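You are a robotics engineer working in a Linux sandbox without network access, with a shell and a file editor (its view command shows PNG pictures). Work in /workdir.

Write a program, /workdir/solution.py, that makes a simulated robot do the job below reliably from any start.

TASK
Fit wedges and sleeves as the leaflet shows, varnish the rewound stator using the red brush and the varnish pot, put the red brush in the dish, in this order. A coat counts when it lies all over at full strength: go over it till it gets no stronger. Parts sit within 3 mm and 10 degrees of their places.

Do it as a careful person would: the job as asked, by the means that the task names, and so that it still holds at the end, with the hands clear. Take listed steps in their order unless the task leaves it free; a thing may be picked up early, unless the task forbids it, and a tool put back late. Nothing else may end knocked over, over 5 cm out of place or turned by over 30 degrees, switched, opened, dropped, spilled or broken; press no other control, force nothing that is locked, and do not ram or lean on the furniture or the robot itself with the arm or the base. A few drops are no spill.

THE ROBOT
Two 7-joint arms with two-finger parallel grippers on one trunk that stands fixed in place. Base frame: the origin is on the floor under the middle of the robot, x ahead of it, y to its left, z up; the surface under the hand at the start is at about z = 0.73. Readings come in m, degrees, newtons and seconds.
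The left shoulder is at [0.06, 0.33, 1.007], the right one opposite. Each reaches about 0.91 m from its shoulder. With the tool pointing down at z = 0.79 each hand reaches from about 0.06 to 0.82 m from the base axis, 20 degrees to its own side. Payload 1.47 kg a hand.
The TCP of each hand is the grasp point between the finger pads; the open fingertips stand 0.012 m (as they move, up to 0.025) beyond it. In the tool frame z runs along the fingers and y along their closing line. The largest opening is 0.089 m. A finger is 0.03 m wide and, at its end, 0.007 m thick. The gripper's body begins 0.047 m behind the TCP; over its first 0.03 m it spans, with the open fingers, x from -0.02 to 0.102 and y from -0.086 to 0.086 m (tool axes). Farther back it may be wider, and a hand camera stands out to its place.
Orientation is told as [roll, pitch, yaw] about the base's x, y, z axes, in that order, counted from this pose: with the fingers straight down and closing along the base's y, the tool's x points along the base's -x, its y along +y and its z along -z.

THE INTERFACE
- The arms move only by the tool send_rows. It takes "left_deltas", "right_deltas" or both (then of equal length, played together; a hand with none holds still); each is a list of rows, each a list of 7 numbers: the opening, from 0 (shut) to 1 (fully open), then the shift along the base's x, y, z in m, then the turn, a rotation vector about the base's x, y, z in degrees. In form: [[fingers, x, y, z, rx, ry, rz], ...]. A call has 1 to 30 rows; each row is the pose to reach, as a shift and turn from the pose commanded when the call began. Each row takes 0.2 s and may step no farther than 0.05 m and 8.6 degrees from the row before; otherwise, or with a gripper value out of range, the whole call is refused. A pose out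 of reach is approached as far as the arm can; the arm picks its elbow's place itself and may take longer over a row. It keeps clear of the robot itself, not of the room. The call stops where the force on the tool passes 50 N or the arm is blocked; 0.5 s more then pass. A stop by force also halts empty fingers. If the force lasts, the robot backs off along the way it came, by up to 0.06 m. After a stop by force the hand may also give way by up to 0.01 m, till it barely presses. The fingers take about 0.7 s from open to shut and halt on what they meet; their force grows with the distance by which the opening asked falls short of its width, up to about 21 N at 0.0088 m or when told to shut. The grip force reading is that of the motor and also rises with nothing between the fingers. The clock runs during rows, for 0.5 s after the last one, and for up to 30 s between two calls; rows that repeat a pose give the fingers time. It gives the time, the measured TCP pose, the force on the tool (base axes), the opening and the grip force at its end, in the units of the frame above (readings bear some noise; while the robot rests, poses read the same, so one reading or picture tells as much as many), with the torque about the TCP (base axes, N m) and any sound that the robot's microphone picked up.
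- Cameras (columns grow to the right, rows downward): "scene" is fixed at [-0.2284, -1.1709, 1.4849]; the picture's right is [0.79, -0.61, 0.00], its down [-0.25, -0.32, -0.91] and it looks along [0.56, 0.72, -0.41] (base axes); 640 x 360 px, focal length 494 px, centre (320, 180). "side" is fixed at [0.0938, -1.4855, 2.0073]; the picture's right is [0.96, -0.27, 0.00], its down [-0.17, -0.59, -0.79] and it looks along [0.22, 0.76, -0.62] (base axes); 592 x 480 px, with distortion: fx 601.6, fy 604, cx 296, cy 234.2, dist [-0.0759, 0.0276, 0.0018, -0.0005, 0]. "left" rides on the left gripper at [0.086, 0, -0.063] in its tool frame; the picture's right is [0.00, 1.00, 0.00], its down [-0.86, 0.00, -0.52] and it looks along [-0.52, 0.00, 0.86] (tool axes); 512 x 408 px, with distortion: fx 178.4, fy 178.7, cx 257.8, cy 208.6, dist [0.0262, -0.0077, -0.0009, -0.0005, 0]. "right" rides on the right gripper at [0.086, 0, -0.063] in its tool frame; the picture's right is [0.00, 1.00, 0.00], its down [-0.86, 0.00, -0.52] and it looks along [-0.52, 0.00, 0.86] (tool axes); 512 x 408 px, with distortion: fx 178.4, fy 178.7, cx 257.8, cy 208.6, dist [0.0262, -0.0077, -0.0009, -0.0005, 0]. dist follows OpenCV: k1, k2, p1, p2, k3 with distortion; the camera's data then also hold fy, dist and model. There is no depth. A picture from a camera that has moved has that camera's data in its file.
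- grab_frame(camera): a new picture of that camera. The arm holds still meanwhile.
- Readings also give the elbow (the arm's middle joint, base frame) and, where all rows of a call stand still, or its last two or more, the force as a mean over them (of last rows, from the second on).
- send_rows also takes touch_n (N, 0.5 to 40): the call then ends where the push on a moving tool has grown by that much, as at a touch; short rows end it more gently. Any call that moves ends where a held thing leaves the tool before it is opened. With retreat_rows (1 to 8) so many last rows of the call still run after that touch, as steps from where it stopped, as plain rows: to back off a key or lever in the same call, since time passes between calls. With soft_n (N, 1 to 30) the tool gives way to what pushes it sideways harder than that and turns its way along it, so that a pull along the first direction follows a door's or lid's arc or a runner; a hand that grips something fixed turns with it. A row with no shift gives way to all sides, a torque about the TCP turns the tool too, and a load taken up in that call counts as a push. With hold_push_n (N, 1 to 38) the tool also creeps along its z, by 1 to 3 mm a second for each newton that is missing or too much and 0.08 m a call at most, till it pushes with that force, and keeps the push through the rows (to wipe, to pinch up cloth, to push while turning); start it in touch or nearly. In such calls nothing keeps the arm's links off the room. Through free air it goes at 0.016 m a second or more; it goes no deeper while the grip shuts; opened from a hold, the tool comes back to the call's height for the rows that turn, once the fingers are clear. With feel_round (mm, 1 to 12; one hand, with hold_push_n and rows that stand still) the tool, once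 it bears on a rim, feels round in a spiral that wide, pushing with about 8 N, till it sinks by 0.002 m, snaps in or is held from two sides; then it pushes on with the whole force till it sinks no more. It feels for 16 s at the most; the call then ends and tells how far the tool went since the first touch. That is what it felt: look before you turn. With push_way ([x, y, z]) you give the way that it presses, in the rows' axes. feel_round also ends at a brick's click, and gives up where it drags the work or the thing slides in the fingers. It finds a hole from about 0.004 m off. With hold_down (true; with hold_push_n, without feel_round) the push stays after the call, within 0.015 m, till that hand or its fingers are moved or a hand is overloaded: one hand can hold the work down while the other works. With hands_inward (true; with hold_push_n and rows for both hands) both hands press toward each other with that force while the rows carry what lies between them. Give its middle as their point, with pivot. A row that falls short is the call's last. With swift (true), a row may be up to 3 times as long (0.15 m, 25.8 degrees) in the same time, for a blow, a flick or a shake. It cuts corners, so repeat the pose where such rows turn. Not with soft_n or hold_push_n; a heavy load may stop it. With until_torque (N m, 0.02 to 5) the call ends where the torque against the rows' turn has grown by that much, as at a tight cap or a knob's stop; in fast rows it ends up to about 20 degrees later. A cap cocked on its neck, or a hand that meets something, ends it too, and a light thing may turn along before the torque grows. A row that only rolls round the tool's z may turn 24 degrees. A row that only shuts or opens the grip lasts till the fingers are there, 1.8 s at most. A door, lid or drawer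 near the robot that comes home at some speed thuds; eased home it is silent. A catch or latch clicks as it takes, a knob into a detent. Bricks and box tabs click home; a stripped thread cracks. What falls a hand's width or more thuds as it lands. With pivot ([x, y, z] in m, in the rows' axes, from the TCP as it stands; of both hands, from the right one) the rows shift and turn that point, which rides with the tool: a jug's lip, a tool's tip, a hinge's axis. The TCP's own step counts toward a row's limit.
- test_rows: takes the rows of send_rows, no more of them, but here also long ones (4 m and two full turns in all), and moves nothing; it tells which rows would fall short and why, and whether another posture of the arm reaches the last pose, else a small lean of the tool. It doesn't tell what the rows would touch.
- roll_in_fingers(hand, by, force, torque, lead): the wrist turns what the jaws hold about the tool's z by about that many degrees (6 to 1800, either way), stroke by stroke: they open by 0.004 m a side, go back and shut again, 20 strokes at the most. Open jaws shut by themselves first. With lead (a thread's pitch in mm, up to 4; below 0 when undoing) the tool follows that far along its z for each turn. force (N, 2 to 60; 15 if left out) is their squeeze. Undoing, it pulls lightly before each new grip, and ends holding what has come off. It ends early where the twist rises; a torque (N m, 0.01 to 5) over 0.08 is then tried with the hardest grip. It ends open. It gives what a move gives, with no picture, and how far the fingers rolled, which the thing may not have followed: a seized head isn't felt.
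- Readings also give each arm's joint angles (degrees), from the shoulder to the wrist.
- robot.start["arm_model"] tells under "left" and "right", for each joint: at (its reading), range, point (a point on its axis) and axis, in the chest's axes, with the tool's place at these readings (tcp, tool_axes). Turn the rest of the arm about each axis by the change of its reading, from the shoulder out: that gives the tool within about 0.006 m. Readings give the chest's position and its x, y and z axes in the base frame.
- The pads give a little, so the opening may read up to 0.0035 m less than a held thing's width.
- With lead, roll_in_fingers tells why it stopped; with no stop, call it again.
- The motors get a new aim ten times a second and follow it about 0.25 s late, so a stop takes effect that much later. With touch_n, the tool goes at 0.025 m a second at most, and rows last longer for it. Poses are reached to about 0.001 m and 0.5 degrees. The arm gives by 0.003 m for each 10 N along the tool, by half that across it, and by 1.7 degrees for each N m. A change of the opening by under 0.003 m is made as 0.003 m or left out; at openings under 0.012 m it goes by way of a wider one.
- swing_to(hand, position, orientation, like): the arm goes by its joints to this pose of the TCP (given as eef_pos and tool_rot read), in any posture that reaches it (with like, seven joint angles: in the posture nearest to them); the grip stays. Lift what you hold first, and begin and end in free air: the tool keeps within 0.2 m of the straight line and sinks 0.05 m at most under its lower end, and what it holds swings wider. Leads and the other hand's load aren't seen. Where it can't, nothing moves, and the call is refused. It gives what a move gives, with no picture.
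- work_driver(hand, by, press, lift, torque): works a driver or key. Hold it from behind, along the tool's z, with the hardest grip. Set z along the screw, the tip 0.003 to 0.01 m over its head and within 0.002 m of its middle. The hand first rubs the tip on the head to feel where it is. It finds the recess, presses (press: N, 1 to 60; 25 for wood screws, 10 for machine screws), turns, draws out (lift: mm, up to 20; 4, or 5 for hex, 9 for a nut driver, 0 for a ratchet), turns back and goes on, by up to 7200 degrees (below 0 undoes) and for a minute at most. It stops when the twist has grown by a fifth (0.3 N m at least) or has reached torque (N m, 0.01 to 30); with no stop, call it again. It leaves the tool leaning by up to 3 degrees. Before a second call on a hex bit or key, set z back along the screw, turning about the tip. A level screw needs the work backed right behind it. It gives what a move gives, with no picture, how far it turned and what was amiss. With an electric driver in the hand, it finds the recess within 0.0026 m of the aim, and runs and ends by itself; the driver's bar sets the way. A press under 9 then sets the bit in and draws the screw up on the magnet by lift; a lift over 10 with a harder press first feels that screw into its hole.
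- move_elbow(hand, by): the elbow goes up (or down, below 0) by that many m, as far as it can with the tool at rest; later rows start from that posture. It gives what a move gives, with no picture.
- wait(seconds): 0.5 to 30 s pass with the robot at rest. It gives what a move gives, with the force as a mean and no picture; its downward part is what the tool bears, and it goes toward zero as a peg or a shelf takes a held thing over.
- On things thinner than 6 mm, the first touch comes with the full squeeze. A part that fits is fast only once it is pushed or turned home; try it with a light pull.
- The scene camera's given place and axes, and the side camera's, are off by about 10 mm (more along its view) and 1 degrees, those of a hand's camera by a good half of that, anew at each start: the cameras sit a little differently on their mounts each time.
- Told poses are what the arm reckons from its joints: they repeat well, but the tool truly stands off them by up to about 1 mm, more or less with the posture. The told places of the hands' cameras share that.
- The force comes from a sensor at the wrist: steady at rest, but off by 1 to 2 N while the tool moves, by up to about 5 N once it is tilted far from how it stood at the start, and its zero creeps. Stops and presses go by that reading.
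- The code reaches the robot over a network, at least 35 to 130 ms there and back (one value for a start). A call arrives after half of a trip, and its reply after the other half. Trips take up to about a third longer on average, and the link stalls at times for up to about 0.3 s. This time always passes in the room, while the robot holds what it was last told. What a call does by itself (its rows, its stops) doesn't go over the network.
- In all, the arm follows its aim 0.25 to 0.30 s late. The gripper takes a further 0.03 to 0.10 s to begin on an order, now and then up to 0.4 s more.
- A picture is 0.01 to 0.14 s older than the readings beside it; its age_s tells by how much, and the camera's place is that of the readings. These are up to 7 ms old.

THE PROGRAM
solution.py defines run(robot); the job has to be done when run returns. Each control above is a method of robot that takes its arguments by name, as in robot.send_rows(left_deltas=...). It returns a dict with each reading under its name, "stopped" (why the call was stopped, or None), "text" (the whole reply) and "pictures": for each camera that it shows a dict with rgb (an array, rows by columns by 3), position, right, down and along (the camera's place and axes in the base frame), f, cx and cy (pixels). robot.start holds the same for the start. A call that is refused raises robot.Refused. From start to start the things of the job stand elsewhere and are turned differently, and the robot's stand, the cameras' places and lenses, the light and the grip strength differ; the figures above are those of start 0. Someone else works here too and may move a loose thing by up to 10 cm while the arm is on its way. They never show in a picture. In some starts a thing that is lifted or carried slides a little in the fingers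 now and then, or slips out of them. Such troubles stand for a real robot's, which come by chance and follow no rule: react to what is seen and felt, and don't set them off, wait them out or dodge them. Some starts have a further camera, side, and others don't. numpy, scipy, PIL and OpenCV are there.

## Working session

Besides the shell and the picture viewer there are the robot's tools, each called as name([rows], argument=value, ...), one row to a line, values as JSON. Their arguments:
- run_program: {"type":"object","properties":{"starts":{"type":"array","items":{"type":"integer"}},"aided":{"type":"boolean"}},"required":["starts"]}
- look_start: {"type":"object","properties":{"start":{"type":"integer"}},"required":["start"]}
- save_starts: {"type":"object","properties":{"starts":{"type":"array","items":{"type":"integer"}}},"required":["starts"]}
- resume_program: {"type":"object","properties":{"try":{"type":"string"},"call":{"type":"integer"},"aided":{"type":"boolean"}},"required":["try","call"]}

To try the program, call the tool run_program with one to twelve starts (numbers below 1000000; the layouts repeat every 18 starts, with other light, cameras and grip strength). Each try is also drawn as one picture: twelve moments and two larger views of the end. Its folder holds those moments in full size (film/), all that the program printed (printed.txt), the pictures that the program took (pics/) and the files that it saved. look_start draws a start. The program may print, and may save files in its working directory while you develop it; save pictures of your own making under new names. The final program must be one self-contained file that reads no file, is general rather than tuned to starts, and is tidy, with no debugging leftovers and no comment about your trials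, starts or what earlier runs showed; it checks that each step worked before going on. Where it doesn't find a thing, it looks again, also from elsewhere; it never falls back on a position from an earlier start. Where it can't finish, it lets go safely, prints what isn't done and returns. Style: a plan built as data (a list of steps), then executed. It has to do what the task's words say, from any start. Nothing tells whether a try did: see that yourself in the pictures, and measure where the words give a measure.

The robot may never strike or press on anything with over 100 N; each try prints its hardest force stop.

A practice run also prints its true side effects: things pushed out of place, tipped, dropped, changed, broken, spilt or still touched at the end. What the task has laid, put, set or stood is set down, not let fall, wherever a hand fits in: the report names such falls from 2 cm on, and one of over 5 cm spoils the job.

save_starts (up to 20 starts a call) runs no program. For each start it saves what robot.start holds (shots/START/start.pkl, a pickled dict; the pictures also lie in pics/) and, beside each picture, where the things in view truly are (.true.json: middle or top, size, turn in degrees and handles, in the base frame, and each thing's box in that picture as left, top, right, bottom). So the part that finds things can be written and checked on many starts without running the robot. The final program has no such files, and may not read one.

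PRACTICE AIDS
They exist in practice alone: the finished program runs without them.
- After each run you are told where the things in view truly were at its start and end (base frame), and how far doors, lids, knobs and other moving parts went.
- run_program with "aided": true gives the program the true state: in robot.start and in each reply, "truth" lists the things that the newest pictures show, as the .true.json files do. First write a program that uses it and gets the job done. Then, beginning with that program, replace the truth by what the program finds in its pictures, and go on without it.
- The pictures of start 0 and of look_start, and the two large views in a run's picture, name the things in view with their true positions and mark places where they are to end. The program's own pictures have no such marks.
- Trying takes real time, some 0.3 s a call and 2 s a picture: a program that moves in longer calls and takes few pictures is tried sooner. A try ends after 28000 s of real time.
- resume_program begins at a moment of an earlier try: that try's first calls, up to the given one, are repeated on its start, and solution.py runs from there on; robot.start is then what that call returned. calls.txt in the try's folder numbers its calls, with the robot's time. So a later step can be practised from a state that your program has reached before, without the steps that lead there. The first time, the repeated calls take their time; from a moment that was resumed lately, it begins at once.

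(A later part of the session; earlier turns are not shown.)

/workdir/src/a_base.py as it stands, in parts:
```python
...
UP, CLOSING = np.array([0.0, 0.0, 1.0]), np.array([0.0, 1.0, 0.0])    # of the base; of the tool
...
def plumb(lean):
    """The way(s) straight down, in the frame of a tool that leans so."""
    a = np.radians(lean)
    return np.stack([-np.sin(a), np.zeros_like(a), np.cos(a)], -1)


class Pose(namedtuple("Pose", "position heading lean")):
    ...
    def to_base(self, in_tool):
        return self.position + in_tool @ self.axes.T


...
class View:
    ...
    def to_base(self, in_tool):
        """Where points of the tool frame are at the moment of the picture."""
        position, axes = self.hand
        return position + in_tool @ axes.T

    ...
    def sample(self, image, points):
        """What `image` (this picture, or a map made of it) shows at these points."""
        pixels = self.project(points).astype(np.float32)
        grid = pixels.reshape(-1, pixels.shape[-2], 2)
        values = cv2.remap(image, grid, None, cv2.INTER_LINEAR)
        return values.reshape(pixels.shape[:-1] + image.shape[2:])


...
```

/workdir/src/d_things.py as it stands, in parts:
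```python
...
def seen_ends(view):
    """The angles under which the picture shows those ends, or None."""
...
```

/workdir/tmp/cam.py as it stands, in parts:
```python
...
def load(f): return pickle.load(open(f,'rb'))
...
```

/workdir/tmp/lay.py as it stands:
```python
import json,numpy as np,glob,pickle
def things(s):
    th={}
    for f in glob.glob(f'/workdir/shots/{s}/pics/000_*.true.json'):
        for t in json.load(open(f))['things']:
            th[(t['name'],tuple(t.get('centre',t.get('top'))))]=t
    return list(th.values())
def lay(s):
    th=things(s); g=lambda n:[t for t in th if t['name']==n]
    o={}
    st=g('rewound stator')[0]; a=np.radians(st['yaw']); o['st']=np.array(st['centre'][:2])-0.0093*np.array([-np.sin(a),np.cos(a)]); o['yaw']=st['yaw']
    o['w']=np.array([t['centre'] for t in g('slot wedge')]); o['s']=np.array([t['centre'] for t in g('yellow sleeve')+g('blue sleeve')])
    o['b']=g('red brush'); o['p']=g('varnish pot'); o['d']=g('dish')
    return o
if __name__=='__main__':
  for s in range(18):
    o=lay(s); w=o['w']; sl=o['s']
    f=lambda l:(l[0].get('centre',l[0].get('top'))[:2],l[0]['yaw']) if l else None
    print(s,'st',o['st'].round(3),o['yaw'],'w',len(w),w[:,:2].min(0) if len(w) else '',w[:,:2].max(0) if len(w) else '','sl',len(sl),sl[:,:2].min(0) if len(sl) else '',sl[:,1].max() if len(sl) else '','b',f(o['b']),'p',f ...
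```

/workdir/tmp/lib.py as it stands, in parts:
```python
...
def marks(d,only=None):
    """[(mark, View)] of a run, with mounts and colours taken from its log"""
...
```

```bash
cd /workdir; cat src/f_fit.py src/h_plan.py src/dev.py b.sh
```

```text
# ------------------------------------------------------ fitting the small parts
OVERLAP, EXIT_POINT = 0.013, np.array([0.005, 0.0, FINGERTIP])    # how much of a part the fingers take, and where
SWEEP = [(x, y) for x, way in ((0.45, -1), (0.58, 1), (0.71, -1)) for y in (-0.02, 0.18, 0.38)[::way]]
LEANS = (0, 10, 20, 30, 40, 50)
# Where the tip is aimed, beside the seat (mm, ahead and along the closing line), try after try.
PROBES = (((0, 0),), ((0, 0), (0, 1.4), (0, -1.4), (2, 0), (-2, 0)),
          ((0, 0), (2, 1.4), (-2, 1.4), (-2, -1.4), (2, -1.4), (0, 2.6), (0, -2.6)))

# Where a part goes: `mouth` is where its lower end enters, `number` the slot or the lead's angle.
Seat = namedtuple("Seat", "kind number mouth")
# One way to take a part: the pose for it, and how the part then sits in the hand.
Pick = namedtuple("Pick", "score rod pose hold")


def hold_for(kind, lean, gap):
    """The hold with which the part hangs straight down from a hand that leans so."""
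    return Hold(kind, EXIT_POINT + (kind.length - OVERLAP) * plumb(lean), gap, lean)


def pick_pose(rod, hold, heading):
    """The pose that takes a standing part with this hold. The pads right it sideways, about its foot."""
    ahead = toward(heading)
    down = unit((rod.down @ ahead) * ahead - UP)
    foot = rod.top + 0.8 * hold.kind.length * rod.down
    tilt = np.degrees(np.arcsin(down @ ahead))
    return Pose.putting(hold.tip, foot + 0.2 * hold.kind.length * down, heading, hold.lean + tilt)


class Fitter(Worker):
    """Fits wedges and sleeves, and keeps an eye on the stator."""

    def __init__(self, arm, bench):
        super().__init__(arm, bench)
        self.rods, self.pick, self.released = {}, None, None

    def find_stator(self):
        if not self.bench.lost:
            return
        for views in self.survey():
            near = spot_coils(views)
            stator = None if near is None else self.calibrate(near)
            if stator:
                self.bench.stator, self.bench.lost, self.views = stator, False, []
                return
        raise Trouble("the stator is not to be seen")

    def look_over_stator(self, lean, aside=0.0, over=None):
        """A view of the stator from straight above; its place is brought up to date by it."""
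        arm, centre = self.arm, self.stator.centre
        target = (centre if over is None else over) + aside * toward(arm.outward(centre) + 90)
        view = self.look_from(arm.pose_to_see(target, 1.07, 0.0, lean, lean))
        stator = refit(view, self.stator, self.bench.wedged)
        LOG('refit', DBG.get('refit'))
        if stator is None:
            raise self.bench.miss("the stator is not where it was")
        self.bench.stator = stator
        return view

    def find_parts(self, kind):
        """Finds the parts that stand in the rack of this kind."""
        arm, kinds = self.arm, [kind] if kind is WEDGE else list(SLEEVES.values())
        if not self.views:
            self.views = [self.look_from(arm.pose_to_see(np.array([x, y, TABLE]), 1.05, 0.0, 15.0, 15.0)) for x, y in SWEEP]
        middle = spot_rack(self.views, kinds, self.stator)
        if middle is None:
            raise Trouble(f"no {kind.name} is to be seen")
        views = [self.look_from(arm.pose_to_see(middle, 1.03, twist, lean, slant))
                 for twist, lean, slant in ((65, 12, 0), (0, 15, 26), (-65, 12, 0))]
        for each in kinds:
            self.rods[each] = find_rods(views, each, self.stator, (middle[:2] - 0.11, middle[:2] + 0.11))
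            LOG('rods', each.name, [round(float(r.score), 2) for r in self.rods[each]])
        if not self.rods[kind]:
            raise self.miss(f"no {kind.name} is to be seen")

    def miss(self, why):
        """Forgets where the parts were."""
        self.rods, self.views = {}, []
        return Trouble(why)

    def seat(self, kind, number):
        stator = self.stator
        return Seat(kind, number, stator.slot(number) if kind is WEDGE else stator.point(number, LEAD_RADIUS, LEAD_TOP))

    def ways_to_pick(self, kind, rod):
        """The best way to take this part for each hold. The wedges' rack stands square to the base."""
        others = [other.top + depth * other.down for rods in self.rods.values() for other in rods if other is not rod
                  for depth in (0.0, 0.006, 0.012, 0.018)]
        obstacles = np.vstack([self.stator.coils(), self.stator.leads(), *others])
        ways = {}
        for heading in (0, 90, -90) if kind is WEDGE else (0, 30, -30, 60, -60):
            for lean in LEANS:
                hold = hold_for(kind, lean, kind.widths[heading != 0])
                pose = pick_pose(rod, hold, heading)
                score = min(self.arm.slack(pose), self.arm.slack(pose.shifted(0.075 * UP)),
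                            (clearance(pose, hold.gap + 0.016, obstacles) - 0.003) / 0.009)
                ways.setdefault((hold.gap, lean), []).append(Pick(score, rod, pose, hold))
        return [max(picks, key=lambda pick: pick.score) for picks in ways.values()]

    def way_to_seat(self, seat, hold):
        """How easy the best heading at the seat is with this hold, and that heading."""
        if seat.kind is WEDGE:
            radial = azimuth_of(seat.mouth - self.stator.centre) + 90.0 * WEDGE.widths.index(hold.gap)
            headings = [radial, radial + 180.0]
        else:
            headings = self.arm.outward(seat.mouth) + np.array([0.0, 30.0, -30.0])
        return max((min(self.arm.slack(Pose.putting(hold.tip, seat.mouth + rise * UP, heading, hold.lean))
                        for rise in (0.015, -0.04)), heading) for heading in headings)

    def choose(self, seats):
        """The pick for the first of these seats that leaves good ones for the others."""
        kind = seats[0].kind
        ways = [self.ways_to_pick(kind, rod) for rod in self.rods[kind]]
        scores = np.array([[pick.score for pick in picks] for picks in ways])
        holds = [pick.hold for pick in ways[0]]
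        ease = np.array([[self.way_to_seat(seat, hold)[0] for hold in holds] for seat in seats[:len(ways)]])
        liking = np.array([-0.01 * abs(hold.lean - 12) - 0.1 * (hold.gap < 0.005) for hold in holds])
        table = np.minimum(np.minimum(ease[:, None], scores), 0.8) + liking
        best = linear_sum_assignment(np.exp(-3 * table.max(2)))[1][0]
        LOG('---', kind.name, seats[0].number, 'score', round(table[0, best].max(), 2))
        return ways[best][table[0, best].argmax()]

    def carry_pose(self, pose, hold):
        """The pose over this one in which the part passes over everything."""
        return self.arm.within_reach(pose.shifted(max(0.0, CARRY_HEIGHT - pose.to_base(hold.tip)[2]) * UP))

    def take(self, pick):
        arm, hold, pose = self.arm, pick.hold, pick.pose
        before = pose.shifted(-0.03 * pose.axes @ hold.down)
        arm.travel(self.carry_pose(pose, hold))
        arm.opening = hold.gap + 0.016
        arm.move(before)
        there = rod_is_there(arm.look(), hold.kind, pick.rod); MARK('pre')
        if not there:
            raise self.miss(f"the {hold.kind.name} is not where it was")
        arm.move(pose, row_shift=0.005, touch_n=GUARD)
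        arm.settle(pose)
        arm.set_fingers(0.0)
        LOG('gap', arm.gap)
        if abs(arm.gap - hold.gap) > 0.0013:
            arm.set_fingers(hold.gap + 0.016)
            raise self.miss(f"the {hold.kind.name} is not in the fingers")
        self.rods[hold.kind] = [rod for rod in self.rods[hold.kind] if rod is not pick.rod]
        self.pick, self.hold = pick, hold._replace(tip=(pose.to_base(hold.tip) - arm.position) @ arm.axes * [1, 0, 1])
        arm.move(before, row_shift=0.006)
        arm.move(before.shifted(0.04 * UP), self.carry_pose(pose, hold))

    def sight(self):
        """Measures the stator and the free end of the held part."""
        views = []
        for aside in (0.012, -0.012):
            views.append(self.look_over_stator(0.0, aside)); MARK('sight')
        self.check_grip()
        offset = tip_offset(views, self.hold) if 0 <= self.hold.lean <= 30 else None
        LOG('tip', self.hold.kind.name, self.hold.gap, self.hold.lean, None if offset is None else (offset * 1000).round(1), TRUE(self.arm, self.hold))
        SAVE(dict(hold=tuple(self.hold[1:]), kind=self.hold.kind.name, offset=offset))
        if offset is not None:
            trust = np.clip(np.linalg.norm(offset) / 0.004, 0.5, 1.0)
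            self.hold = self.hold._replace(tip=self.hold.tip + trust * offset)

    def is_guided(self, free):
        """Whether the held part meets a wall both ways along the closing line. `free`: the force in free air."""
        arm, at, walls = self.arm, 0.0, 0
        across = arm.axes @ CLOSING
        for side in (1, -1):
            for reach in (0.0025 * side, 0.0045 * side):
                arm.shift([(reach - at) * across] * 3)
                at = reach
                LOG('wiggle', reach, round((free - arm.force) @ across, 1))
                if side * (free - arm.force) @ across > 1.0:
                    walls += 1
                    break
        arm.shift([-at * across] * 3)
        return walls == 2

    def insert(self, kind, number, probes):
        """Lets the held part into its seat, if one of these probes finds it."""
        arm = self.arm
        self.sight()
        seat, hold = self.seat(kind, number), self.hold
        heading = self.way_to_seat(seat, hold)[1]
        aim = Pose.putting(hold.tip, seat.mouth, heading, hold.lean)
        depth, obstacles = 0.05, np.vstack([self.stator.coils(), self.stator.leads(but=number)])
        while clearance(aim.shifted(-depth * UP), hold.gap + 0.01, obstacles) < 0.003:
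            depth -= 0.001
        above = arm.within_reach(aim.shifted(max(0.015, COIL_TOP + 0.012 - seat.mouth[2]) * UP))
        arm.travel(self.carry_pose(above, hold))
        arm.move(above)
        arm.move(aim.shifted(0.015 * UP), row_shift=0.005, touch_n=GUARD)
        for ahead, aside in probes:
            hover = aim.shifted(0.007 * UP + (ahead * toward(heading) - aside * toward(heading + 90.0)) / 1000)
            arm.move(hover, row_shift=0.004, touch_n=GUARD)
            arm.settle(hover, hold.tip)
            free = arm.rest()
            self.check_grip()
            SAVE(dict(hover=(arm.position, arm.axes), mouth=seat.mouth, tip=hold.tip, number=number))
            LOG('err', ((arm.to_base(hold.tip) - hover.to_base(hold.tip)) * 1000).round(1), round(wrap(heading - arm.outward(seat.mouth))), TRUE(arm, hold))
            touched = arm.feel_along(-0.015 * UP, 6.0) or arm.feel_along((0.008 - depth) * UP, 6.0)
            reached = (seat.mouth - arm.to_base(hold.tip))[2]
            if touched:
                LOG('touch', round(reached * 1000, 1), arm.force - free)
            if reached > 0.007 and self.is_guided(free):
                arm.set_fingers(hold.gap + 0.01)
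                self.hold, self.released = None, (kind, number)
                break
            arm.move(arm.pose.shifted((reached + 0.006) * UP), row_shift=0.012)
        arm.move(aim.shifted(0.015 * UP), row_shift=0.012)
        arm.move(above, self.carry_pose(above, hold))

    def fit(self, kind, numbers):
        """Fits a part to the first of these seats."""
        number = numbers[0]
        self.find_stator()
        if self.released != (kind, number):
            if not self.hold:
                if not self.rods.get(kind):
                    self.find_parts(kind)
                self.take(self.choose([self.seat(kind, each) for each in numbers]))
            for probes in PROBES:
                if self.hold:
                    self.insert(kind, number, probes)
            if self.hold:
                raise self.bench.miss(f"the {kind.name} does not go in")
        over = 0.7 * self.stator.centre + 0.3 * self.seat(kind, number).mouth
        for aside in (0.0, 0.02):
            view = self.look_over_stator(12.0, aside, over); MARK('after')
            fitted = is_fitted(view, kind, self.stator, number)
            LOG('fitted', DBG['fitted'])
            if fitted:
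                self.bench.wedged |= {number} if kind is WEDGE else set()
                return
        self.released = None
        raise self.miss(f"the {kind.name} is not in its seat")

    def see_coat(self):
        """How strong the coat is on each field of the coils."""
        view = self.look_over_stator(12.0); MARK('coat')
        self.arm.travel(PARK[self.arm.side])
        return coat_strength(view, self.stator)

    def let_go(self):
        """Puts a part that is still held back into its rack."""
        arm, hold, pose = self.arm, self.hold, self.pick.pose
        before = pose.shifted(-0.03 * pose.axes @ hold.down)
        arm.travel(self.carry_pose(pose, hold))
        arm.move(before)
        arm.feel_along(pose.position - before.position, 6.0)
        arm.set_fingers(hold.gap + 0.01)
        self.hold = None


# ------------------------------------------------------------------- the plan
Step = namedtuple("Step", "name action arguments", defaults=[()])
TRIES = 5


def make_plan(fitter, painter):
    slots = range(0, SLOT_COUNT, 2)
    plan = [Step("take the right hand aside", painter.park), Step("take the left hand aside", fitter.park),
            Step("find the stator", fitter.find_stator), Step("adjust the right camera", painter.prepare)]
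    plan += [Step(f"fit wedge {count + 1}", fitter.fit, (WEDGE, slots[count:])) for count in range(len(slots))]
    for colour, kind in SLEEVES.items():
        leads = [angle for angle, lead_colour in LEADS if lead_colour == colour]
        plan += [Step(f"fit {kind.name} {count + 1}", fitter.fit, (kind, leads[count:])) for count in range(len(leads))]
    return plan + [Step("varnish the coils", painter.varnish), Step("put the brush in the dish", painter.put_away),
                   Step("take the right hand clear", painter.park), Step("take the left hand clear", fitter.park)]


def attempt(step, workers):
    """Tries a step till it has worked; after a trouble, both hands first get out of the way."""
    for count in range(TRIES):
        try:
            for worker in workers if count else ():
                worker.park()
            step.action(*step.arguments)
            return True
        except Trouble as trouble:
            print(f"{step.name}: {trouble}"[:110]); LOG('TROUBLE', step.name, trouble)
    return False


def give_up(worker):
    """Lets go of what the hand holds, and takes it aside."""
    try:
        worker.park()
        if worker.hold:
            worker.let_go()
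            worker.park()
    except Trouble as trouble:
        print(f"The {worker.arm.side} hand stays where it is: {trouble}")


def run(robot):
    bench = Bench()
    fitter = Fitter(Arm(robot, "left"), bench)
    painter = Painter(Arm(robot, "right"), bench, fitter)
    plan = make_plan(fitter, painter)
    while plan and attempt(plan[0], (painter, fitter)):
        plan.pop(0)
    if plan:
        give_up(painter)
        give_up(fitter)
        print("Not done:", ", ".join(step.name for step in plan))
    else:
        print("Done.")

# ---- development wrapper (not part of the final program)
import pickle, time, traceback
class Rec:
    def __init__(s,robot):
        s._r=robot; s.start=robot.start; s.Refused=robot.Refused; s.log=[('start',{},s._strip(robot.start))]; s.truth=robot.start.get('truth'); s.t=0
    def _strip(s,r):
        r=dict(r)
        if r.get('pictures'): r['pictures']={k:{**v,'rgb':cv2.imencode('.png',v['rgb'])[1]} for k,v in r['pictures'].items()}
        return r
    def __getattr__(s,n):
        f=getattr(s._r,n)
        def g(**kw):
            r=f(**kw); s.log.append((n,kw,s._strip(r)))
            if 'truth' in r: s.truth=r['truth']
            s.t=r.get('time_s',s.t)
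            if r.get('stopped') and not kw.get('touch_n'): LOG('STOPPED',r['stopped'])
            return r
        return g
    def mark(s,name): s.log[-1][1]['_mark']=name
_run=run
def run(robot):
    global REC
    REC=Rec(robot)
    try: _run(REC)
    except Exception: traceback.print_exc(file=_LOGF); _LOGF.flush(); print('CRASH',traceback.format_exc().splitlines()[-1][:100])
    finally: pickle.dump(REC.log,open('log.pkl','wb'))
_LOGF=open('log.txt','w')
def LOG(*a): print(len(REC.log)-1,*a,file=_LOGF,flush=True)
def MARK(name): REC.mark(f'{name}_{len(REC.log)-1}')
def TRUE(arm,hold):
    """true tip minus believed tip (tool frame), from the nearest true thing of that kind"""
    if not REC.truth: return ''
    arm.rest()
    mid=arm.position+arm.axes@(hold.tip-hold.down*hold.kind.length/2)
    ts=[t for t in REC.truth if hold.kind.name in t['name']]
    if not ts: return 'true:none'
    t=min(ts,key=lambda t:np.linalg.norm(t['centre']-mid))
    SAVE(dict(true=(t['centre']-mid)@arm.axes,tilt=t.get('tilt')))
    return f"true centre off {((t['centre']-mid)@arm.axes*1000).round(1)} tilt {t.get('tilt')}"
def SAVE(d): REC.log[-1][1].setdefault('_data',[]).append(d)
def BTRUE(arm,hold):
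    """true brush against the believed hold: centre offset (along, pivot side, y) in mm and pivot in degrees"""
    if not REC.truth: return ''
    arm.rest()
    ts=[t for t in REC.truth if t['name']=='red brush']
    if not ts: return 'true:none'
    t=ts[0]; mid=arm.to_base(hold.tip-hold.down*BRUSH_HALF); e=(t['centre']-mid)@arm.axes*1000
    side=np.array([hold.down[2],0,-hold.down[0]]); SAVE(dict(hold=tuple(hold[1:]),true=t))
    return f"along {e@hold.down:.1f} side {e@side:.1f} y {e[1]:.1f} tilt {t['tilt']} expect {arm.pose.lean+90-hold.lean:.0f}"
#!/bin/bash
cd /workdir/src; cat [a-w]_*.py $1 dev.py > ../solution.py; python -m py_compile ../solution.py
```

```bash
cd /workdir; cat src/g_paint.py
```

```text
# ---------------------------------------------------------- working the brush
HANDLE = Kind("brush", "red", 2 * BRUSH_HALF, (0.018, BRUSH_THICK), None, None)
GRIP_BEHIND, PAD = 0.050, np.array([0.002, 0.0, 0.019])    # the grip: behind the brush's middle, and in the tool
STATION = np.array([0.50, -0.30, 1.08])                    # where the hand turns with the brush, over everything
PAINT_PUSH, STROKE = 2.5, 0.014                            # newtons; length
# Each round of strokes: the radius and the angle of its first stroke.
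ROUNDS = ((0.073, 7.5), (0.065, 7.5), (0.069, 0.0), (0.075, 3.0), (0.063, 12.0), (0.069, 7.5))
LEAST_ROUNDS, NO_GAIN, COATED = 3, 0.05, 0.07              # the last two: rises of `coat_strength`


def low_grip(place, floor, heading, lean):
    """The pose with the pads over that place and the fingertips just off the floor."""
    pose = Pose.putting(PAD, place, heading, lean)
    drop = FINGERTIP * np.cos(np.radians(lean)) + FINGER_HALF * abs(np.sin(np.radians(lean)))
    return pose._replace(position=at_height(pose.position, floor + 0.002 + drop))


def slid(hold, longer, turn):
    """The hold after the brush has slid out by so much, and turned about the pads."""
    length = (hold.tip - PAD) @ hold.down
    return hold._replace(tip=hold.tip - length * hold.down + (length + longer) * plumb(hold.lean + turn), lean=hold.lean + turn)


class Painter(Worker):
    """Varnishes the coils. The `inspector` looks at the stator for it."""

    def __init__(self, arm, bench, inspector):
        super().__init__(arm, bench)
        self.inspector, self.places, self.lost = inspector, {}, {BRUSH, POT, DISH}
        self.bare, self.coat = None, None

    def obstacles(self):
        round_it = np.arange(0.0, 360.0, 8.0)
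        housing = self.stator.point(round_it[:, None], HOUSING, np.linspace(TABLE, 0.83, 8)).reshape(-1, 3)
        rim = self.places[POT].centre + POT_RADIUS * toward(round_it)
        return np.vstack([self.stator.coils(), self.stator.leads(), housing, rim, rim - 0.02 * UP, rim - 0.04 * UP])

    def ease(self, poses, gap):
        """How easy the worst of these poses is for the arm and for the room round the hand."""
        obstacles = self.obstacles()
        return min(min(self.arm.slack(pose), clearance(pose, gap, obstacles) / 0.012) for pose in poses)

    def miss(self, shape):
        self.lost.add(shape)
        return Trouble(f"the {shape.name} is not where it was")

    def find_things(self):
        """Looks all over the table for what is missed, and then closely at each."""
        wanted = self.lost - {BRUSH} if self.hold else set(self.lost)
        if not wanted:
            return
        found = set()
        for views in self.survey():
            for shape in wanted - found:
                place = spot(views, shape, self.stator)
                LOG('spot', shape.name, DBG['spot'], place and (place.centre.round(3), round(place.yaw)))
                if place:
                    self.places[shape] = place
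                    found.add(shape)
            if found == wanted:
                break
        else:
            raise Trouble("not to be seen: " + ", ".join(shape.name for shape in wanted - found))
        for shape in wanted:
            self.look_at(shape)
            self.lost.discard(shape)

    def prepare(self):
        """Learns how the camera sits on the hand."""
        self.inspector.find_stator()
        self.inspector.park()
        next(self.survey())
        self.calibrate(self.stator.centre)
        self.park()

    def confirm(self, view, shape):
        """Brings the place of a thing up to date by a close view."""
        place = measure(view, shape, self.stator, self.places[shape]); MARK(shape.name)
        LOG('measure', shape.name, DBG['measure'], place and (place.centre.round(4), round(place.yaw, 1)))
        if place is None:
            raise self.miss(shape)
        self.places[shape] = place

    def look_at(self, shape):
        """Takes the hand over a thing and measures its place. Returns the view."""
        arm, centre = self.arm, self.places[shape].centre
        pose = arm.pose_to_see(centre, 1.08, 40.0, 10.0)
        if arm.pose.lean > 40:
            self.turn_to(pose._replace(position=STATION))
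        view = self.look_from(pose)
        self.confirm(view, shape)
        return view

    def check_hold(self):
        """Looks at the upright brush in the hand and follows how it has slid."""
        view, hold = self.arm.look(), self.hold
        self.check_grip()
        ends = seen_ends(view)
        if ends is not None:
            change = least_squares(lambda x: expected_ends(view, slid(hold, x[0] / 1000, x[1])) - ends, np.zeros(2)).x
            self.hold = slid(hold, change[0] / 1000, change[1])
        LOG('hold', ends is not None and ends.round(1), round(self.hold.lean, 1), (self.hold.tip * 1000).round(1))

    def upright(self, points, tilts):
        """The easiest heading and lean with which the tip gets to all these points."""
        hold, outward = self.hold, self.arm.outward(points[0])
        options = [(min(0.6, self.ease([Pose.putting(hold.tip, point, outward + turn, hold.lean + tilt) for point in points],
                                       hold.gap)) - 0.001 * abs(turn - 55) - 0.02 * abs(tilt), outward + turn, hold.lean + tilt)
                   for turn in range(25, 111, 5) for tilt in tilts]
        LOG('upright', np.round(max(options), 2))
        return max(options)[1:]

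    def way_to_grip(self):
        brush = self.places[BRUSH]
        grip = brush.centre - GRIP_BEHIND * toward(brush.yaw)
        options = []
        for lean in (0, -10, -20):
            for askew in (0, 6, -6, 12, -12):
                pose = low_grip(grip, TABLE, brush.yaw + 180 + askew, lean)
                ease = min(0.6, self.ease([pose, pose.shifted(0.05 * UP)], 0.045))
                options.append((ease + 0.012 * lean - 0.02 * abs(askew), pose))
        LOG('grip ease', round(max(o[0] for o in options), 2))
        return max(options, key=lambda option: option[0])[1]

    def take_brush(self):
        arm = self.arm
        self.inspector.find_stator()
        self.inspector.park()
        self.find_things()
        if self.hold:
            return
        pose = self.way_to_grip()
        arm.set_fingers(0.045)
        self.turn_to(pose._replace(position=STATION))
        arm.travel(pose._replace(position=at_height(pose.position, 0.97)), pose.shifted(0.11 * UP))
        arm.move(pose.shifted(0.04 * UP), row_shift=0.005, touch_n=GUARD)
        self.confirm(arm.look(), BRUSH)
        brush = self.places[BRUSH]
        grip = at_height(brush.centre - GRIP_BEHIND * toward(brush.yaw), TABLE + BRUSH_THICK / 2)
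        pose = low_grip(grip, TABLE, pose.heading, pose.lean)
        arm.move(pose.shifted(0.025 * UP), row_shift=0.005, touch_n=GUARD)
        if arm.feel_along(pose.position - arm.position, 4.0):
            arm.shift([0.002 * UP] * 2)
        arm.set_fingers(0.0)
        self.lost.add(BRUSH)
        LOG('grip', round(pose.lean), arm.gap, ((arm.position - pose.position) * 1000).round(1))
        if abs(arm.gap - HANDLE.widths[0]) > 0.003:
            arm.set_fingers(0.045)
            raise Trouble("the brush is not in the fingers")
        lean = 90.0 + pose.lean
        tip = (grip - pose.position) @ pose.axes + (GRIP_BEHIND + BRUSH_HALF) * plumb(lean)
        self.hold = Hold(HANDLE, tip, HANDLE.widths[0], lean)
        arm.move(pose.shifted(0.04 * UP), pose.shifted(0.11 * UP), row_shift=0.02)
        self.check_grip(); LOG('held', BTRUE(arm, self.hold))

    def over_pot(self, z):
        points = [at_height(self.places[POT].centre, height) for height in (z, DIP_DEPTH, POT_RIM + 0.02, CARRY_HEIGHT)]
        return Pose.putting(self.hold.tip, points[0], *self.upright(points[1:], (0, -10, -20)))

    def go_to_pot(self):
        pose = self.over_pot(CARRY_HEIGHT + 0.01)
        if self.arm.pose.lean < 40:
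            self.turn_to(pose._replace(position=STATION))
        self.arm.travel(pose)

    def dip(self):
        arm = self.arm
        self.go_to_pot()
        self.check_hold(); MARK('highpot')
        arm.travel(self.over_pot(POT_RIM + 0.04))
        self.check_hold(); MARK('overpot')
        pose = self.over_pot(DIP_DEPTH)
        try:
            arm.move(pose, row_shift=0.005, touch_n=4.0)
        except Trouble:
            raise self.miss(POT)
        arm.shift(np.zeros((3, 3)))
        arm.move(pose.shifted(0.055 * UP), row_shift=0.012)
        arm.shift(np.zeros((5, 3)))
        self.check_hold(); MARK('dipped'); LOG('dipped', BTRUE(arm, self.hold))
        arm.travel(pose.shifted((CARRY_HEIGHT + 0.01 - DIP_DEPTH) * UP))

    def touch_down(self):
        """Lowers the tip onto the coil by millimetres. Returns the force that was read in free air."""
        arm = self.arm
        free = arm.rest()[2]
        for _ in range(22):
            arm.shift([-0.001 * UP] * 2)
            if arm.force[2] - free > 0.8:
                short = arm.to_base(self.hold.tip)[2] - COIL_TOP
                LOG('touch', _, round(short * 1000, 1), free, arm.force)
                self.hold = slid(self.hold, short, 0.0)
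                return free
        raise self.bench.miss("the brush does not meet the coil")

    def brush_over(self, angles, radius):
        """Makes a short stroke at each of these angles of the coils.

        The strokes run along the fingers' closing line: across it, the drag would turn the brush in the grip.
        """
        arm = self.arm
        middles = self.stator.point(angles, radius, COIL_TOP)
        heading, lean = self.upright(middles, (0, 2, 4))
        arm.travel(Pose.putting(self.hold.tip, at_height(middles[0], CARRY_HEIGHT + 0.01), heading, lean))
        arm.move(Pose.putting(self.hold.tip, middles[0] + 0.025 * UP, heading, lean), row_shift=0.005, touch_n=4.0)
        self.check_hold(); MARK('hover')
        arm.move(Pose.putting(self.hold.tip, middles[0] + 0.008 * UP, heading, lean), row_shift=0.005, touch_n=4.0)
        free, at, half, lift = self.touch_down(), middles[0], STROKE / 2 * toward(heading + 90.0), 0.005 * UP
        deeper = 0.0005; out = []
        for middle in middles:
            half = half * np.copysign(1.0, (middle - at) @ half)
            start, end = middle - half, middle + half
            path = np.array([at + lift] * 2 + [start + lift] * 2 + [start] * 2 + [middle] + [end] * 3)
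            stopped = arm.shift(path - at - deeper * UP)
            if stopped:
                raise Trouble(stopped)
            push, at = arm.force[2] - free, end
            deeper = np.clip((PAINT_PUSH - push) * 0.0002, -0.001, 0.0005)
            out.append(f'{push:.1f}')
        LOG('strokes', *out, ((arm.to_base(self.hold.tip) - end) * 1000).round(1))
        pose = arm.pose
        arm.move(pose.shifted(0.01 * UP), pose.shifted((CARRY_HEIGHT + 0.01 - COIL_TOP) * UP), row_shift=0.02)
        self.check_hold(); MARK('painted'); LOG('painted', BTRUE(arm, self.hold))

    def varnish(self):
        """Goes round the coils, half of them with each dip, till a round makes the coat no stronger."""
        if self.bare is None:
            self.inspector.find_stator()
            self.bare = self.coat = self.inspector.see_coat()
        self.take_brush()
        for count, (radius, first) in enumerate(ROUNDS, 1):
            for half in (0.0, 180.0):
                self.dip()
                self.brush_over(first + half + np.arange(0.0, 180.0, 15.0), radius)
            self.go_to_pot()
            before, self.coat = self.coat, self.inspector.see_coat()
            gain, weakest = np.nanmax(self.coat - before), np.nanmin(self.coat - self.bare)
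            LOG('coat', count, 'gain', gain.round(2), 'weakest', weakest.round(2), 'glare', np.isnan(self.coat - self.bare).sum())
            SAVE(dict(coat=self.coat))
            if gain < NO_GAIN and (count >= LEAST_ROUNDS or weakest < COATED):
                self.look_at(POT)    # dips beside the pot would have added nothing either
                if weakest >= COATED:
                    return
        raise Trouble("the coat does not get even")

    def way_to_lay(self):
        """The poses by which the brush, tip first, comes to lie in the dish."""
        dish, hold = self.places[DISH], self.hold
        length = (hold.tip - PAD) @ hold.down
        options = []
        for turn in (0, 180):
            for askew in (0, 6, -6):
                heading = dish.yaw + turn + askew
                for slope in (4, 12, 20, 30, 40, 50):
                    grip = dish.centre + (length - BRUSH_HALF) * toward(heading)
                    flat = low_grip(grip, DISH_FLOOR, heading, slope + hold.lean - 90)
                    poses = [flat.shifted(length * ((np.cos(s) - 1) * toward(heading) + np.sin(s) * UP))
                             for s in np.radians(np.linspace(slope, 0, slope // 2 + 1))]
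                    ease = min(0.6, self.ease([poses[0].shifted(0.03 * UP), flat], 0.036))
                    options.append((ease - 0.004 * slope - 0.02 * abs(askew), poses))
        LOG('lay', round(max(o[0] for o in options), 2))
        return max(options, key=lambda option: option[0])[1]

    def let_go(self):
        """Lays the brush in the dish."""
        arm, first = self.arm, self.way_to_lay()[0]
        self.turn_to(first._replace(position=STATION))
        centre = self.places[DISH].centre
        above = arm.pose_to_see(centre, 1.06, first.heading - arm.outward(centre), max(first.lean, 0), 8.0)
        self.confirm(self.look_from(above), DISH)
        self.check_grip()
        poses = self.way_to_lay()
        first = poses[0]
        arm.travel(first._replace(position=at_height(first.position, 1.0)), first.shifted(0.10 * UP))
        try:
            arm.move(first.shifted(0.015 * UP), *poses, row_shift=0.004, touch_n=GUARD)
        except Trouble:
            if arm.position[2] > poses[-1].position[2] + 0.006:
                raise self.miss(DISH)
        LOG('laid', round(first.lean), arm.force, BTRUE(arm, self.hold))
        arm.set_fingers(0.036)
        self.hold = None
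        arm.move(poses[-1].shifted(0.02 * UP), poses[-1].shifted(0.11 * UP), row_shift=0.02)
        self.places[BRUSH] = Place(centre, first.heading + 180.0)
        view = self.look_from(above)
        self.confirm(view, DISH)
        self.confirm(view, BRUSH)

    def put_away(self):
        self.find_things()
        if self.hold or not lies_in(self.places[BRUSH], self.places[DISH]):
            self.take_brush()
            self.let_go()
        if not lies_in(self.places[BRUSH], self.places[DISH]):
            raise self.miss(BRUSH)
```

```bash
cd /workdir; grep -n -B12 -A14 'TROUBLE' runs/029_start10682/log.txt | cut -c1-200; cat tmp/lib.py; cat tmp/s9.py
```

```text
158-705 strokes 3.3 3.0 3.0 2.7 3.0 2.5 2.9 2.7 2.7 3.1 0.5 3.1 [ 1.1 -0.2 -0.3]
159-708 hold [31.8 62.4] 90.3 [-124.4    0.    19.4]
160-708 painted 
161-708 upright [ 0.6  65.16 90.25]
162-712 hold [31.9 62.2] 89.5 [-124.    0.   21.]
163-712 upright [ 0.6  65.16 89.53]
164-715 hold [31.4 62.5] 90.7 [-123.4    0.    18.5]
165-715 upright [ 0.6  65.16 90.69]
166-721 hold [31.6 62.2] 90.1 [-123.7    0.    19.7]
167-721 dipped 
168-722 upright [  0.58 103.22  90.13]
169-728 hold [31.7 71.7] 119.5 [-109.5    0.   -43.2]
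170:729 TROUBLE varnish the coils stopped in row 15 (right hand): the force on the tool changed by as much as was asked; the commanded pose now lies on the row's line, as far along as the tool got
171-742 upright [ 0.19 70.16 99.53]
172-754 hold [31.3 63.5] 93.5 [-123.5    0.    12.2]
173-754 upright [ 0.6  65.16 93.46]
174-757 hold [31.  63.5] 93.9 [-122.8    0.    11.4]
175-757 upright [ 0.6  65.16 93.86]
176-763 hold [31.2 63.5] 93.7 [-123.3    0.    11.6]
177-763 dipped 
178-764 upright [  0.58 108.38  93.73]
179-770 hold [31.4 63.5] 93.7 [-123.9    0.    11.6]
180-781 touch 8 -0.0 -3.3 [-0.1  7.4 -0.6]
181-793 strokes 3.3 3.7 3.1 3.8 0.2 3.3 2.8 2.9 0.6 2.9 2.8 2.8 [-0.7  0.4 -0.5]
182-796 hold [31.3 63.8] 94.6 [-123.5    0.     9.8]
183-796 painted 
184-796 upright [ 0.6  65.16 94.57]
import sys,glob,time
from ds import *
from lay import lay
import os
for f in sorted(glob.glob('/workdir/src/[a-w]_*.py')): exec(compile(open(f).read(),f,'exec'))
num=lambda d:int(d.split('start')[1])
ODD=set(range(1,18,2))
import pickle,re,types
class FR:
    Refused=RuntimeError
    start={'stopped':None,**{s+k:v for s in('left','right') for k,v in {'_tool_rot':[0,0,0],'_eef_pos':[.3,0,1.2],'_force':[0,0,0],'_finger_gap':0}.items()}}
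def mkview(p,mount=np.zeros(6),col=np.ones(3)):
    a=Arm(FR,p['side']); a.read({**p['reading'],'stopped':None}); a.mount=mount; a.table_colour=col
    v=View(p,a); v.p=p; return v
def marks(d,only=None):
    """[(mark, View)] of a run, with mounts and colours taken from its log"""
    log=loadlog(d); out=[]; last=None; mounts={'left':np.zeros(6),'right':np.zeros(6)}; st=None
    for l in open(d+'/log.txt'):
        m=re.match(r'\d+ stator (\w+ )?\[(.*?)\] (\S+) \[(.*?)\]',l)
        if m:
            side=(m[1] or 'left').strip(); mounts[side]=np.array(m[4].split(),float)/1000
            if side=='left' : st=Stator(np.array(m[2].split(),float),float(m[3]))
    P=[]
    for i,(n,kw,r) in enumerate(log):
        if 'left_eef_pos' in r: last=r
        if n=='grab_frame': P.append(dict(r['pictures'][kw['camera']],reading=last,side=kw['camera'],call=i,mark=kw.get('_mark','')))
    col={s:table_colour_in([mkview(p) for p in [q for q in P if q['side']==s][:2]]) for s in {p['side'] for p in P}}
    for p in P:
        if only is None or p['mark'].split('_')[0] in only: out.append((p['mark'],mkview(p,mounts[p['side']],col[p['side']])))
    return out,st,log
def data(log,key): return [(i,x) for i,(n,kw,r) in enumerate(log) for x in kw.get('_data',[]) if key in x]
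from lib import *
ims=[]
for d in sys.argv[1:]:
    M,st,log=marks(d,('coat',))
    row=[]; C=[x['coat'] for i,x in data(log,'coat')]
    c0=coat_strength(M[0][1],st); S=C[-1]-c0; k,j=np.unravel_index(S.argmin(),S.shape)
    for m,v in M[:4]:
        g=square_round(at_height(st.centre,COIL_TOP),.098,.00055)
        im=np.clip(v.sample(v.p['rgb'],g),0,255)[:356,:356].copy()
        p=(st.point(k*15+7.5,(.0635,.075)[j])-g[0,0])/.00055
        cv2.circle(im,(int(p[1]),int(p[0])),22,(0,255,0),1)
        row.append(im)
    ims.append(np.hstack(row))
cv2.imwrite('v2.png',np.vstack(ims)[...,::-1].astype(np.uint8))
```

```bash
cd /workdir; sed -n '722,736p' runs/029_start10682/calls.txt | cut -c1-260; ls runs/029_start10682 | head; ls runs | tail -15
```

```text
722 1019.0 s swing_to
723 1020.7 s swing_to
724 1022.4 s swing_to
725 1023.4 s swing_to
726 1027.3 s send_rows
727 1028.4 s wait
728 1028.5 s grab_frame
729 1032.0 s send_rows
730 1033.1 s wait
731 1034.8 s swing_to
732 1036.2 s swing_to
733 1038.3 s swing_to
734 1039.6 s swing_to
735 1040.8 s swing_to
736 1042.9 s swing_to
calls.txt
film
film.png
log.pkl
log.txt
pics
printed.txt
solution.py
028_start230
028_start232
028_start233
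029_start10682
029_start21795
029_start32908
029_start44021
029_start5004
029_start5117
029_start55134
029_start6230
029_start66247
029_start7343
029_start8456
029_start9569
```

```bash
cd /workdir/tmp; cat > k1.py <<'E'
from lib import *
d='../runs/029_start10682'
M,st,log=marks(d,('hover','dipped'))
ims=[]
for m,v in M:
    if m in('hover_728','dipped_721','hover_770'):
        im=v.p['rgb'][204:408,156:360].copy()
        ims.append(cv2.resize(im,None,fx=2.5,fy=2.5,interpolation=cv2.INTER_CUBIC))
        print(m,seen_ends(v))
cv2.imwrite('v2.png',np.hstack(ims)[...,::-1])
for i in range(726,732):
    n,kw,r=log[i]; print(i,n,r.get('right_eef_pos'),r.get('right_tool_rot'),r.get('right_force'),r.get('stopped'))
E
python k1.py
```

```text
dipped_721 [31.57666428 62.25497377]
hover_728 [31.74577248 71.676937  ]
hover_770 [31.38513776 63.52852878]
726 send_rows [0.6152, 0.0138, 0.9947] [-105.1, 89.8, 178.2] [0.3, 7.3, -3.2] None
727 wait [0.6152, 0.0137, 0.9946] [-104.3, 89.8, 178.9] [0.1, 7.4, -3.3] None
728 grab_frame None None None None
729 send_rows [0.6028, 0.0681, 0.969] [-100.0, 89.8, -176.8] [0.5, 7.5, -2.6] stopped in row 15 (right hand): the force on the tool changed by as much as was asked; the commanded pose now lies on the row's line, as far along as the tool got
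730 wait [0.6028, 0.0681, 0.969] [-103.1, 89.8, -179.9] [0.3, 7.4, -2.4] None
731 swing_to [0.6028, 0.068, 1.0792] [-137.7, 90.0, 145.5] [0.2, 7.2, -3.1] None
```

View /workdir/tmp/v2.png

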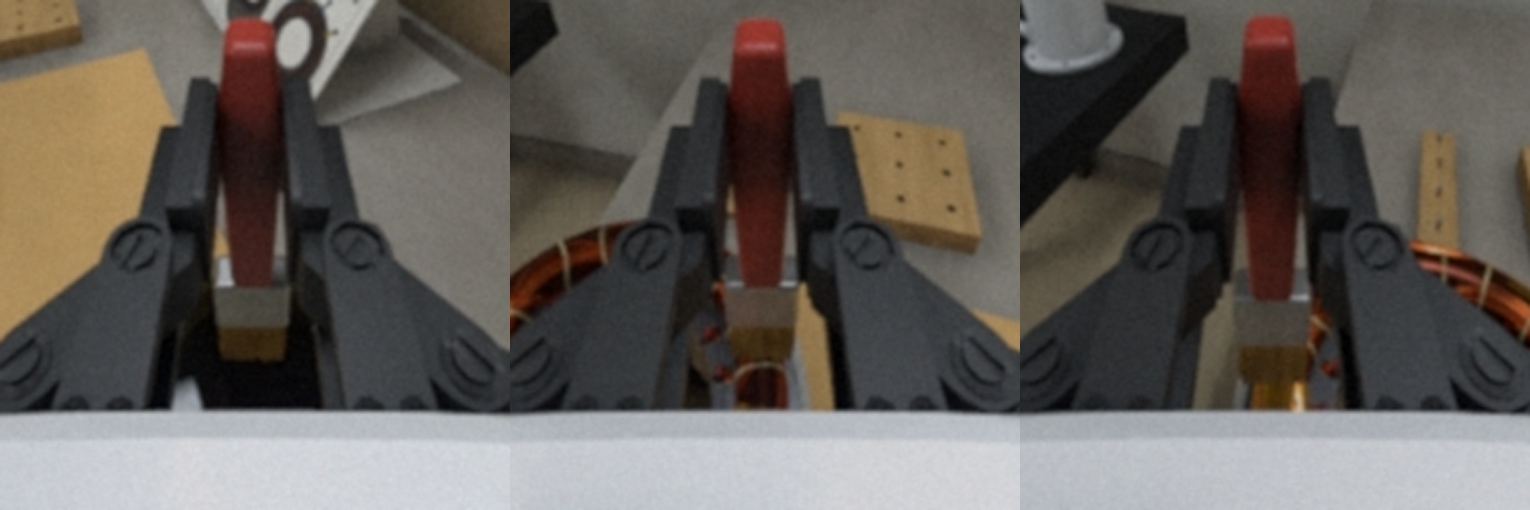

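```bash
cd /workdir/tmp; cat > k2.py <<'E'
from lib import *
out=[]
for d in sorted(glob.glob('../runs/02[789]_start*')):
    try: M,st,log=marks(d,('hover','dipped','painted','highpot','overpot'))
    except Exception as e: print(d,e); continue
    for m,view in M:
        step=0.1
        points = view.in_tool * [1, 0, 1] + 0.13 * plumb(np.arange(0.0, 85.0, step))[:, None]
        rgb = view.sample(view.rgb, view.to_base(points + np.linspace(-0.003, 0.003, 7)[:, None] * CLOSING)).mean(1)
        out.append((d[8:],m,rgb,seen_ends(view)))
pickle.dump(out,open('ends.pkl','wb')); print(len(out))
E
time python k2.py
```

```text
1199
real	0m58.909s
user	0m50.267s
sys	0m8.691s
```

```bash
cd /workdir/tmp; cat > k3.py <<'E'
from lib import *
D=pickle.load(open('ends.pkl','rb'))
def redness(rgb):
    r,g,b=rgb.T
    return np.clip((r - g - 2 * abs(g - b)) / ((r + g + b) / 3 + 0.15), 0, 0.5)
R=np.array([redness(x[2]) for x in D])
cv2.imwrite('v2.png',np.clip(R*500,0,255).astype(np.uint8))
E=np.array([x[3] if x[3] is not None else [np.nan]*2 for x in D])
print('none',np.isnan(E[:,0]).sum())
for i in range(1,len(D)):
    if D[i][0]==D[i-1][0] and (abs(E[i]-E[i-1])>1.5).any(): print(i,D[i][0],D[i][1],E[i-1].round(1),E[i].round(1))
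print([ (x[0],x[1]) for x in D if x[3] is None])
E
python k3.py
```

```text
none 0
130 027_start115 highpot_920 [29.5 62.9] [27.1 62.2]
314 027_start124 painted_843 [33.8 63.8] [32.3 63.3]
363 028_start216 hover_939 [33.1 61.7] [31.1 60.9]
397 028_start218 dipped_950 [28.3 62.7] [26.5 62. ]
577 028_start226 dipped_771 [31.  63.5] [29.1 63.6]
578 028_start226 hover_778 [29.1 63.6] [31.4 63.6]
582 028_start226 dipped_831 [31.1 63.6] [29.4 63.7]
583 028_start226 hover_838 [29.4 63.7] [31.2 63.8]
587 028_start226 dipped_880 [31.3 63.8] [29.4 63.8]
588 028_start226 hover_887 [29.4 63.8] [31.2 63.8]
592 028_start226 dipped_940 [31.3 63.9] [29.6 63.9]
593 028_start226 hover_947 [29.6 63.9] [31.1 64. ]
597 028_start226 dipped_988 [31.4 64.1] [29.3 64.1]
598 028_start226 hover_995 [29.3 64.1] [31. 64.]
602 028_start226 dipped_1047 [31.3 64.1] [29.6 64.2]
676 028_start227 overpot_1455 [32.2 65.5] [30.  65.5]
677 028_start227 dipped_1461 [30.  65.5] [32.5 65.5]
739 028_start230 painted_920 [33.1 61.1] [31.3 60.9]
828 029_start10682 hover_728 [31.6 62.3] [31.7 71.7]
829 029_start10682 highpot_754 [31.7 71.7] [31.3 63.5]
956 029_start5004 dipped_734 [29.9 58.6] [28.3 58.3]
982 029_start5117 hover_687 [32.5 61.2] [29.3 59.9]
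998 029_start5117 painted_875 [28.1 60.6] [27.8 62.3]
1023 029_start55134 painted_721 [29.6 55.8] [27.7 55.5]
1041 029_start55134 dipped_895 [27.3 56.3] [25.8 55.9]
1076 029_start6230 dipped_917 [31.8 64.9] [30.3 64.3]
1077 029_start6230 hover_923 [30.3 64.3] [28.7 63.9]
1170 029_start9569 overpot_668 [32.1 64.6] [24.2 64.8]
1171 029_start9569 dipped_674 [24.2 64.8] [32.4 64.7]
[]
```

View /workdir/tmp/v2.png

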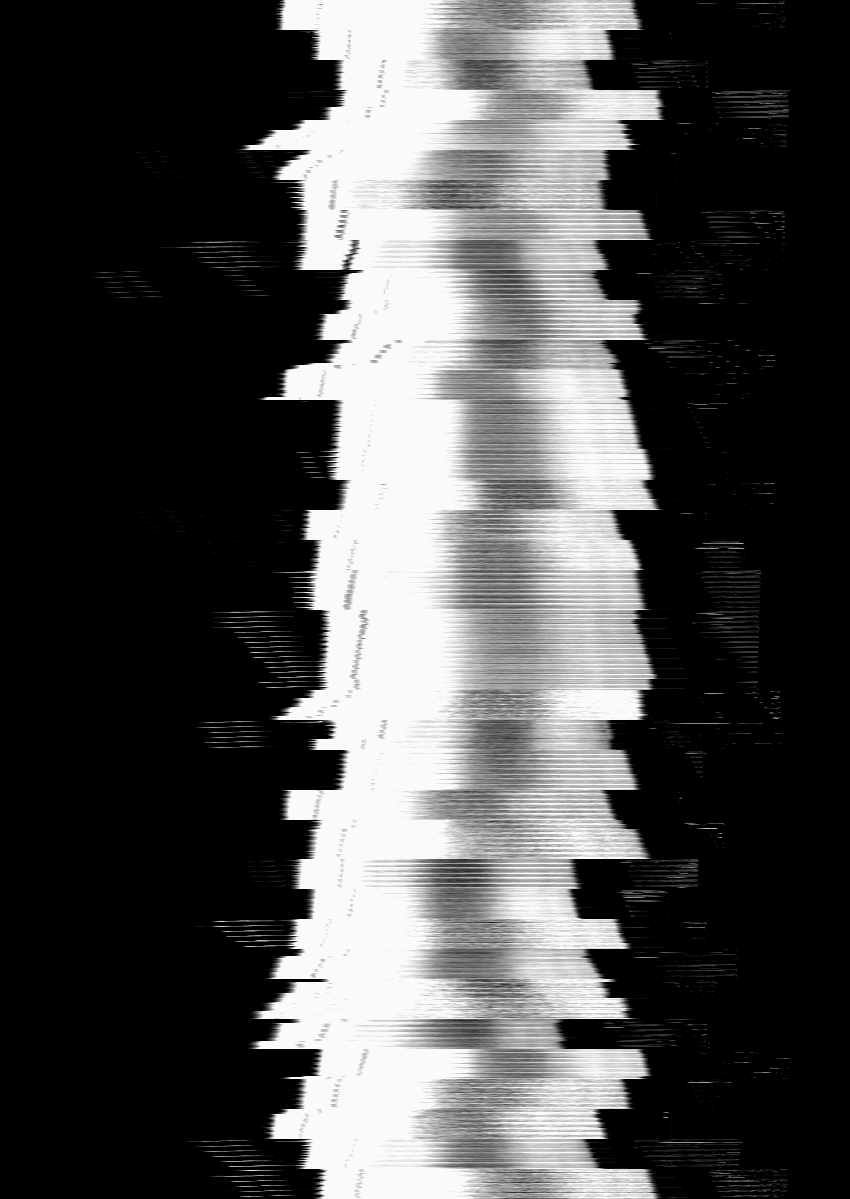

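```bash
cd /workdir/tmp; cat > k4.py <<'E'
from lib import *
D=pickle.load(open('ends.pkl','rb'))
def raw(rgb):
    r,g,b=rgb.T
    return (r - g - 2 * abs(g - b)) / ((r + g + b) / 3 + 0.15)
np.set_printoptions(linewidth=250,precision=2,suppress=True)
for i in (577,676,1170,1171,828):
    print(D[i][:2],D[i][3]); print(raw(D[i][2])[200:420:8]); print((D[i][2][200:420:8,0]-D[i][2][200:420:8,1]))
top=np.array([raw(x[2])[int(x[3][0]*10)+12:int(x[3][0]*10)+25].mean() for x in D]); print(np.percentile(top,[0,1,5,50,95,100]))
low=np.array([cv2.blur(raw(x[2])[None].astype(np.float32),(25,1))[0][int(x[3][0]*10)+100:int(x[3][1]*10)-20].min() for x in D]); print(np.sort(low)[:15])
aft=np.array([raw(x[2])[int(x[3][1]*10)+8:int(x[3][1]*10)+40].mean() for x in D]); print(np.sort(aft)[-15:])
E
python k4.py
```

```text
('028_start226', 'dipped_771') [29.12 63.55]
[-0.03 -0.03 -0.03 -0.03 -0.02 -0.03 -0.03 -0.14 -0.3  -0.35 -0.42  0.04  0.28  0.31  0.51  0.64  0.7   0.7   0.65  0.36  0.59  0.59  0.52  0.48  0.5   0.51  0.47  0.47]
[0.01 0.01 0.01 0.01 0.01 0.01 0.01 0.08 0.29 0.33 0.21 0.14 0.13 0.15 0.35 0.64 0.7  0.69 0.64 0.47 0.48 0.4  0.32 0.29 0.29 0.29 0.28 0.27]
('028_start227', 'overpot_1455') [30.05 65.46]
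[-0.04 -0.02 -0.02 -0.01 -0.03 -0.04 -0.04 -0.03 -0.06 -0.35 -0.84 -0.65  0.15  0.34  0.26  0.48  0.64  0.66  0.63  0.37  0.6   0.6   0.55  0.53  0.54  0.55  0.56  0.55]
[-0.01 -0.01 -0.01 -0.01  0.01  0.01  0.01  0.01  0.02  0.12  0.22  0.22  0.16  0.15  0.11  0.3   0.61  0.63  0.59  0.44  0.45  0.38  0.33  0.31  0.31  0.32  0.33  0.32]
('029_start9569', 'overpot_668') [24.2  64.78]
[-0.01  0.    0.    0.01  0.01  0.13  0.43  0.4   0.28  0.18  0.07 -0.07 -0.1  -0.05 -0.01  0.06  0.49  0.72  0.71  0.67  0.43  0.63  0.67  0.64  0.6   0.58  0.57  0.58]
[0.01 0.01 0.02 0.08 0.19 0.24 0.19 0.16 0.12 0.08 0.06 0.08 0.15 0.31 0.45 0.45 0.65 0.71 0.7  0.67 0.56 0.56 0.52 0.43 0.4  0.38 0.38 0.38]
('029_start9569', 'dipped_674') [32.43 64.71]
[-0.04 -0.04 -0.04 -0.01 -0.01 -0.01 -0.   -0.   -0.   -0.33 -0.8  -1.   -1.1  -1.09 -0.98 -0.34  0.55  0.69  0.67  0.65  0.41  0.65  0.64  0.58  0.57  0.58  0.53  0.58]
[-0.02 -0.02 -0.03  0.    0.01  0.01  0.05  0.21  0.26  0.19  0.15  0.13  0.18  0.25  0.27  0.4   0.66  0.7   0.68  0.65  0.54  0.55  0.48  0.41  0.39  0.38  0.37  0.38]
('029_start10682', 'hover_728') [31.75 71.68]
[-0.04 -0.06 -0.03 -0.04 -0.03 -0.06 -0.05 -0.02 -0.04 -0.04 -0.04 -0.01 -0.01 -0.04  0.    0.4   0.75  0.76  0.75  0.57  0.64  0.69  0.61  0.6   0.58  0.6   0.59  0.61]
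[-0.01 -0.01 -0.   -0.01 -0.01 -0.01 -0.01 -0.    0.    0.01  0.01  0.01  0.01  0.    0.05  0.4   0.67  0.68  0.66  0.55  0.5   0.43  0.35  0.32  0.31  0.33  0.33  0.32]
[0.34 0.56 0.65 0.7  0.74 0.77]
[-0.42  0.09  0.11  0.11  0.11  0.11  0.11  0.11  0.12  0.12  0.12  0.12  0.12  0.12  0.12]
[-0.02 -0.02 -0.02 -0.01 -0.01 -0.01 -0.01  0.    0.01  0.01  0.02  0.02  0.02  0.03  0.03]
```

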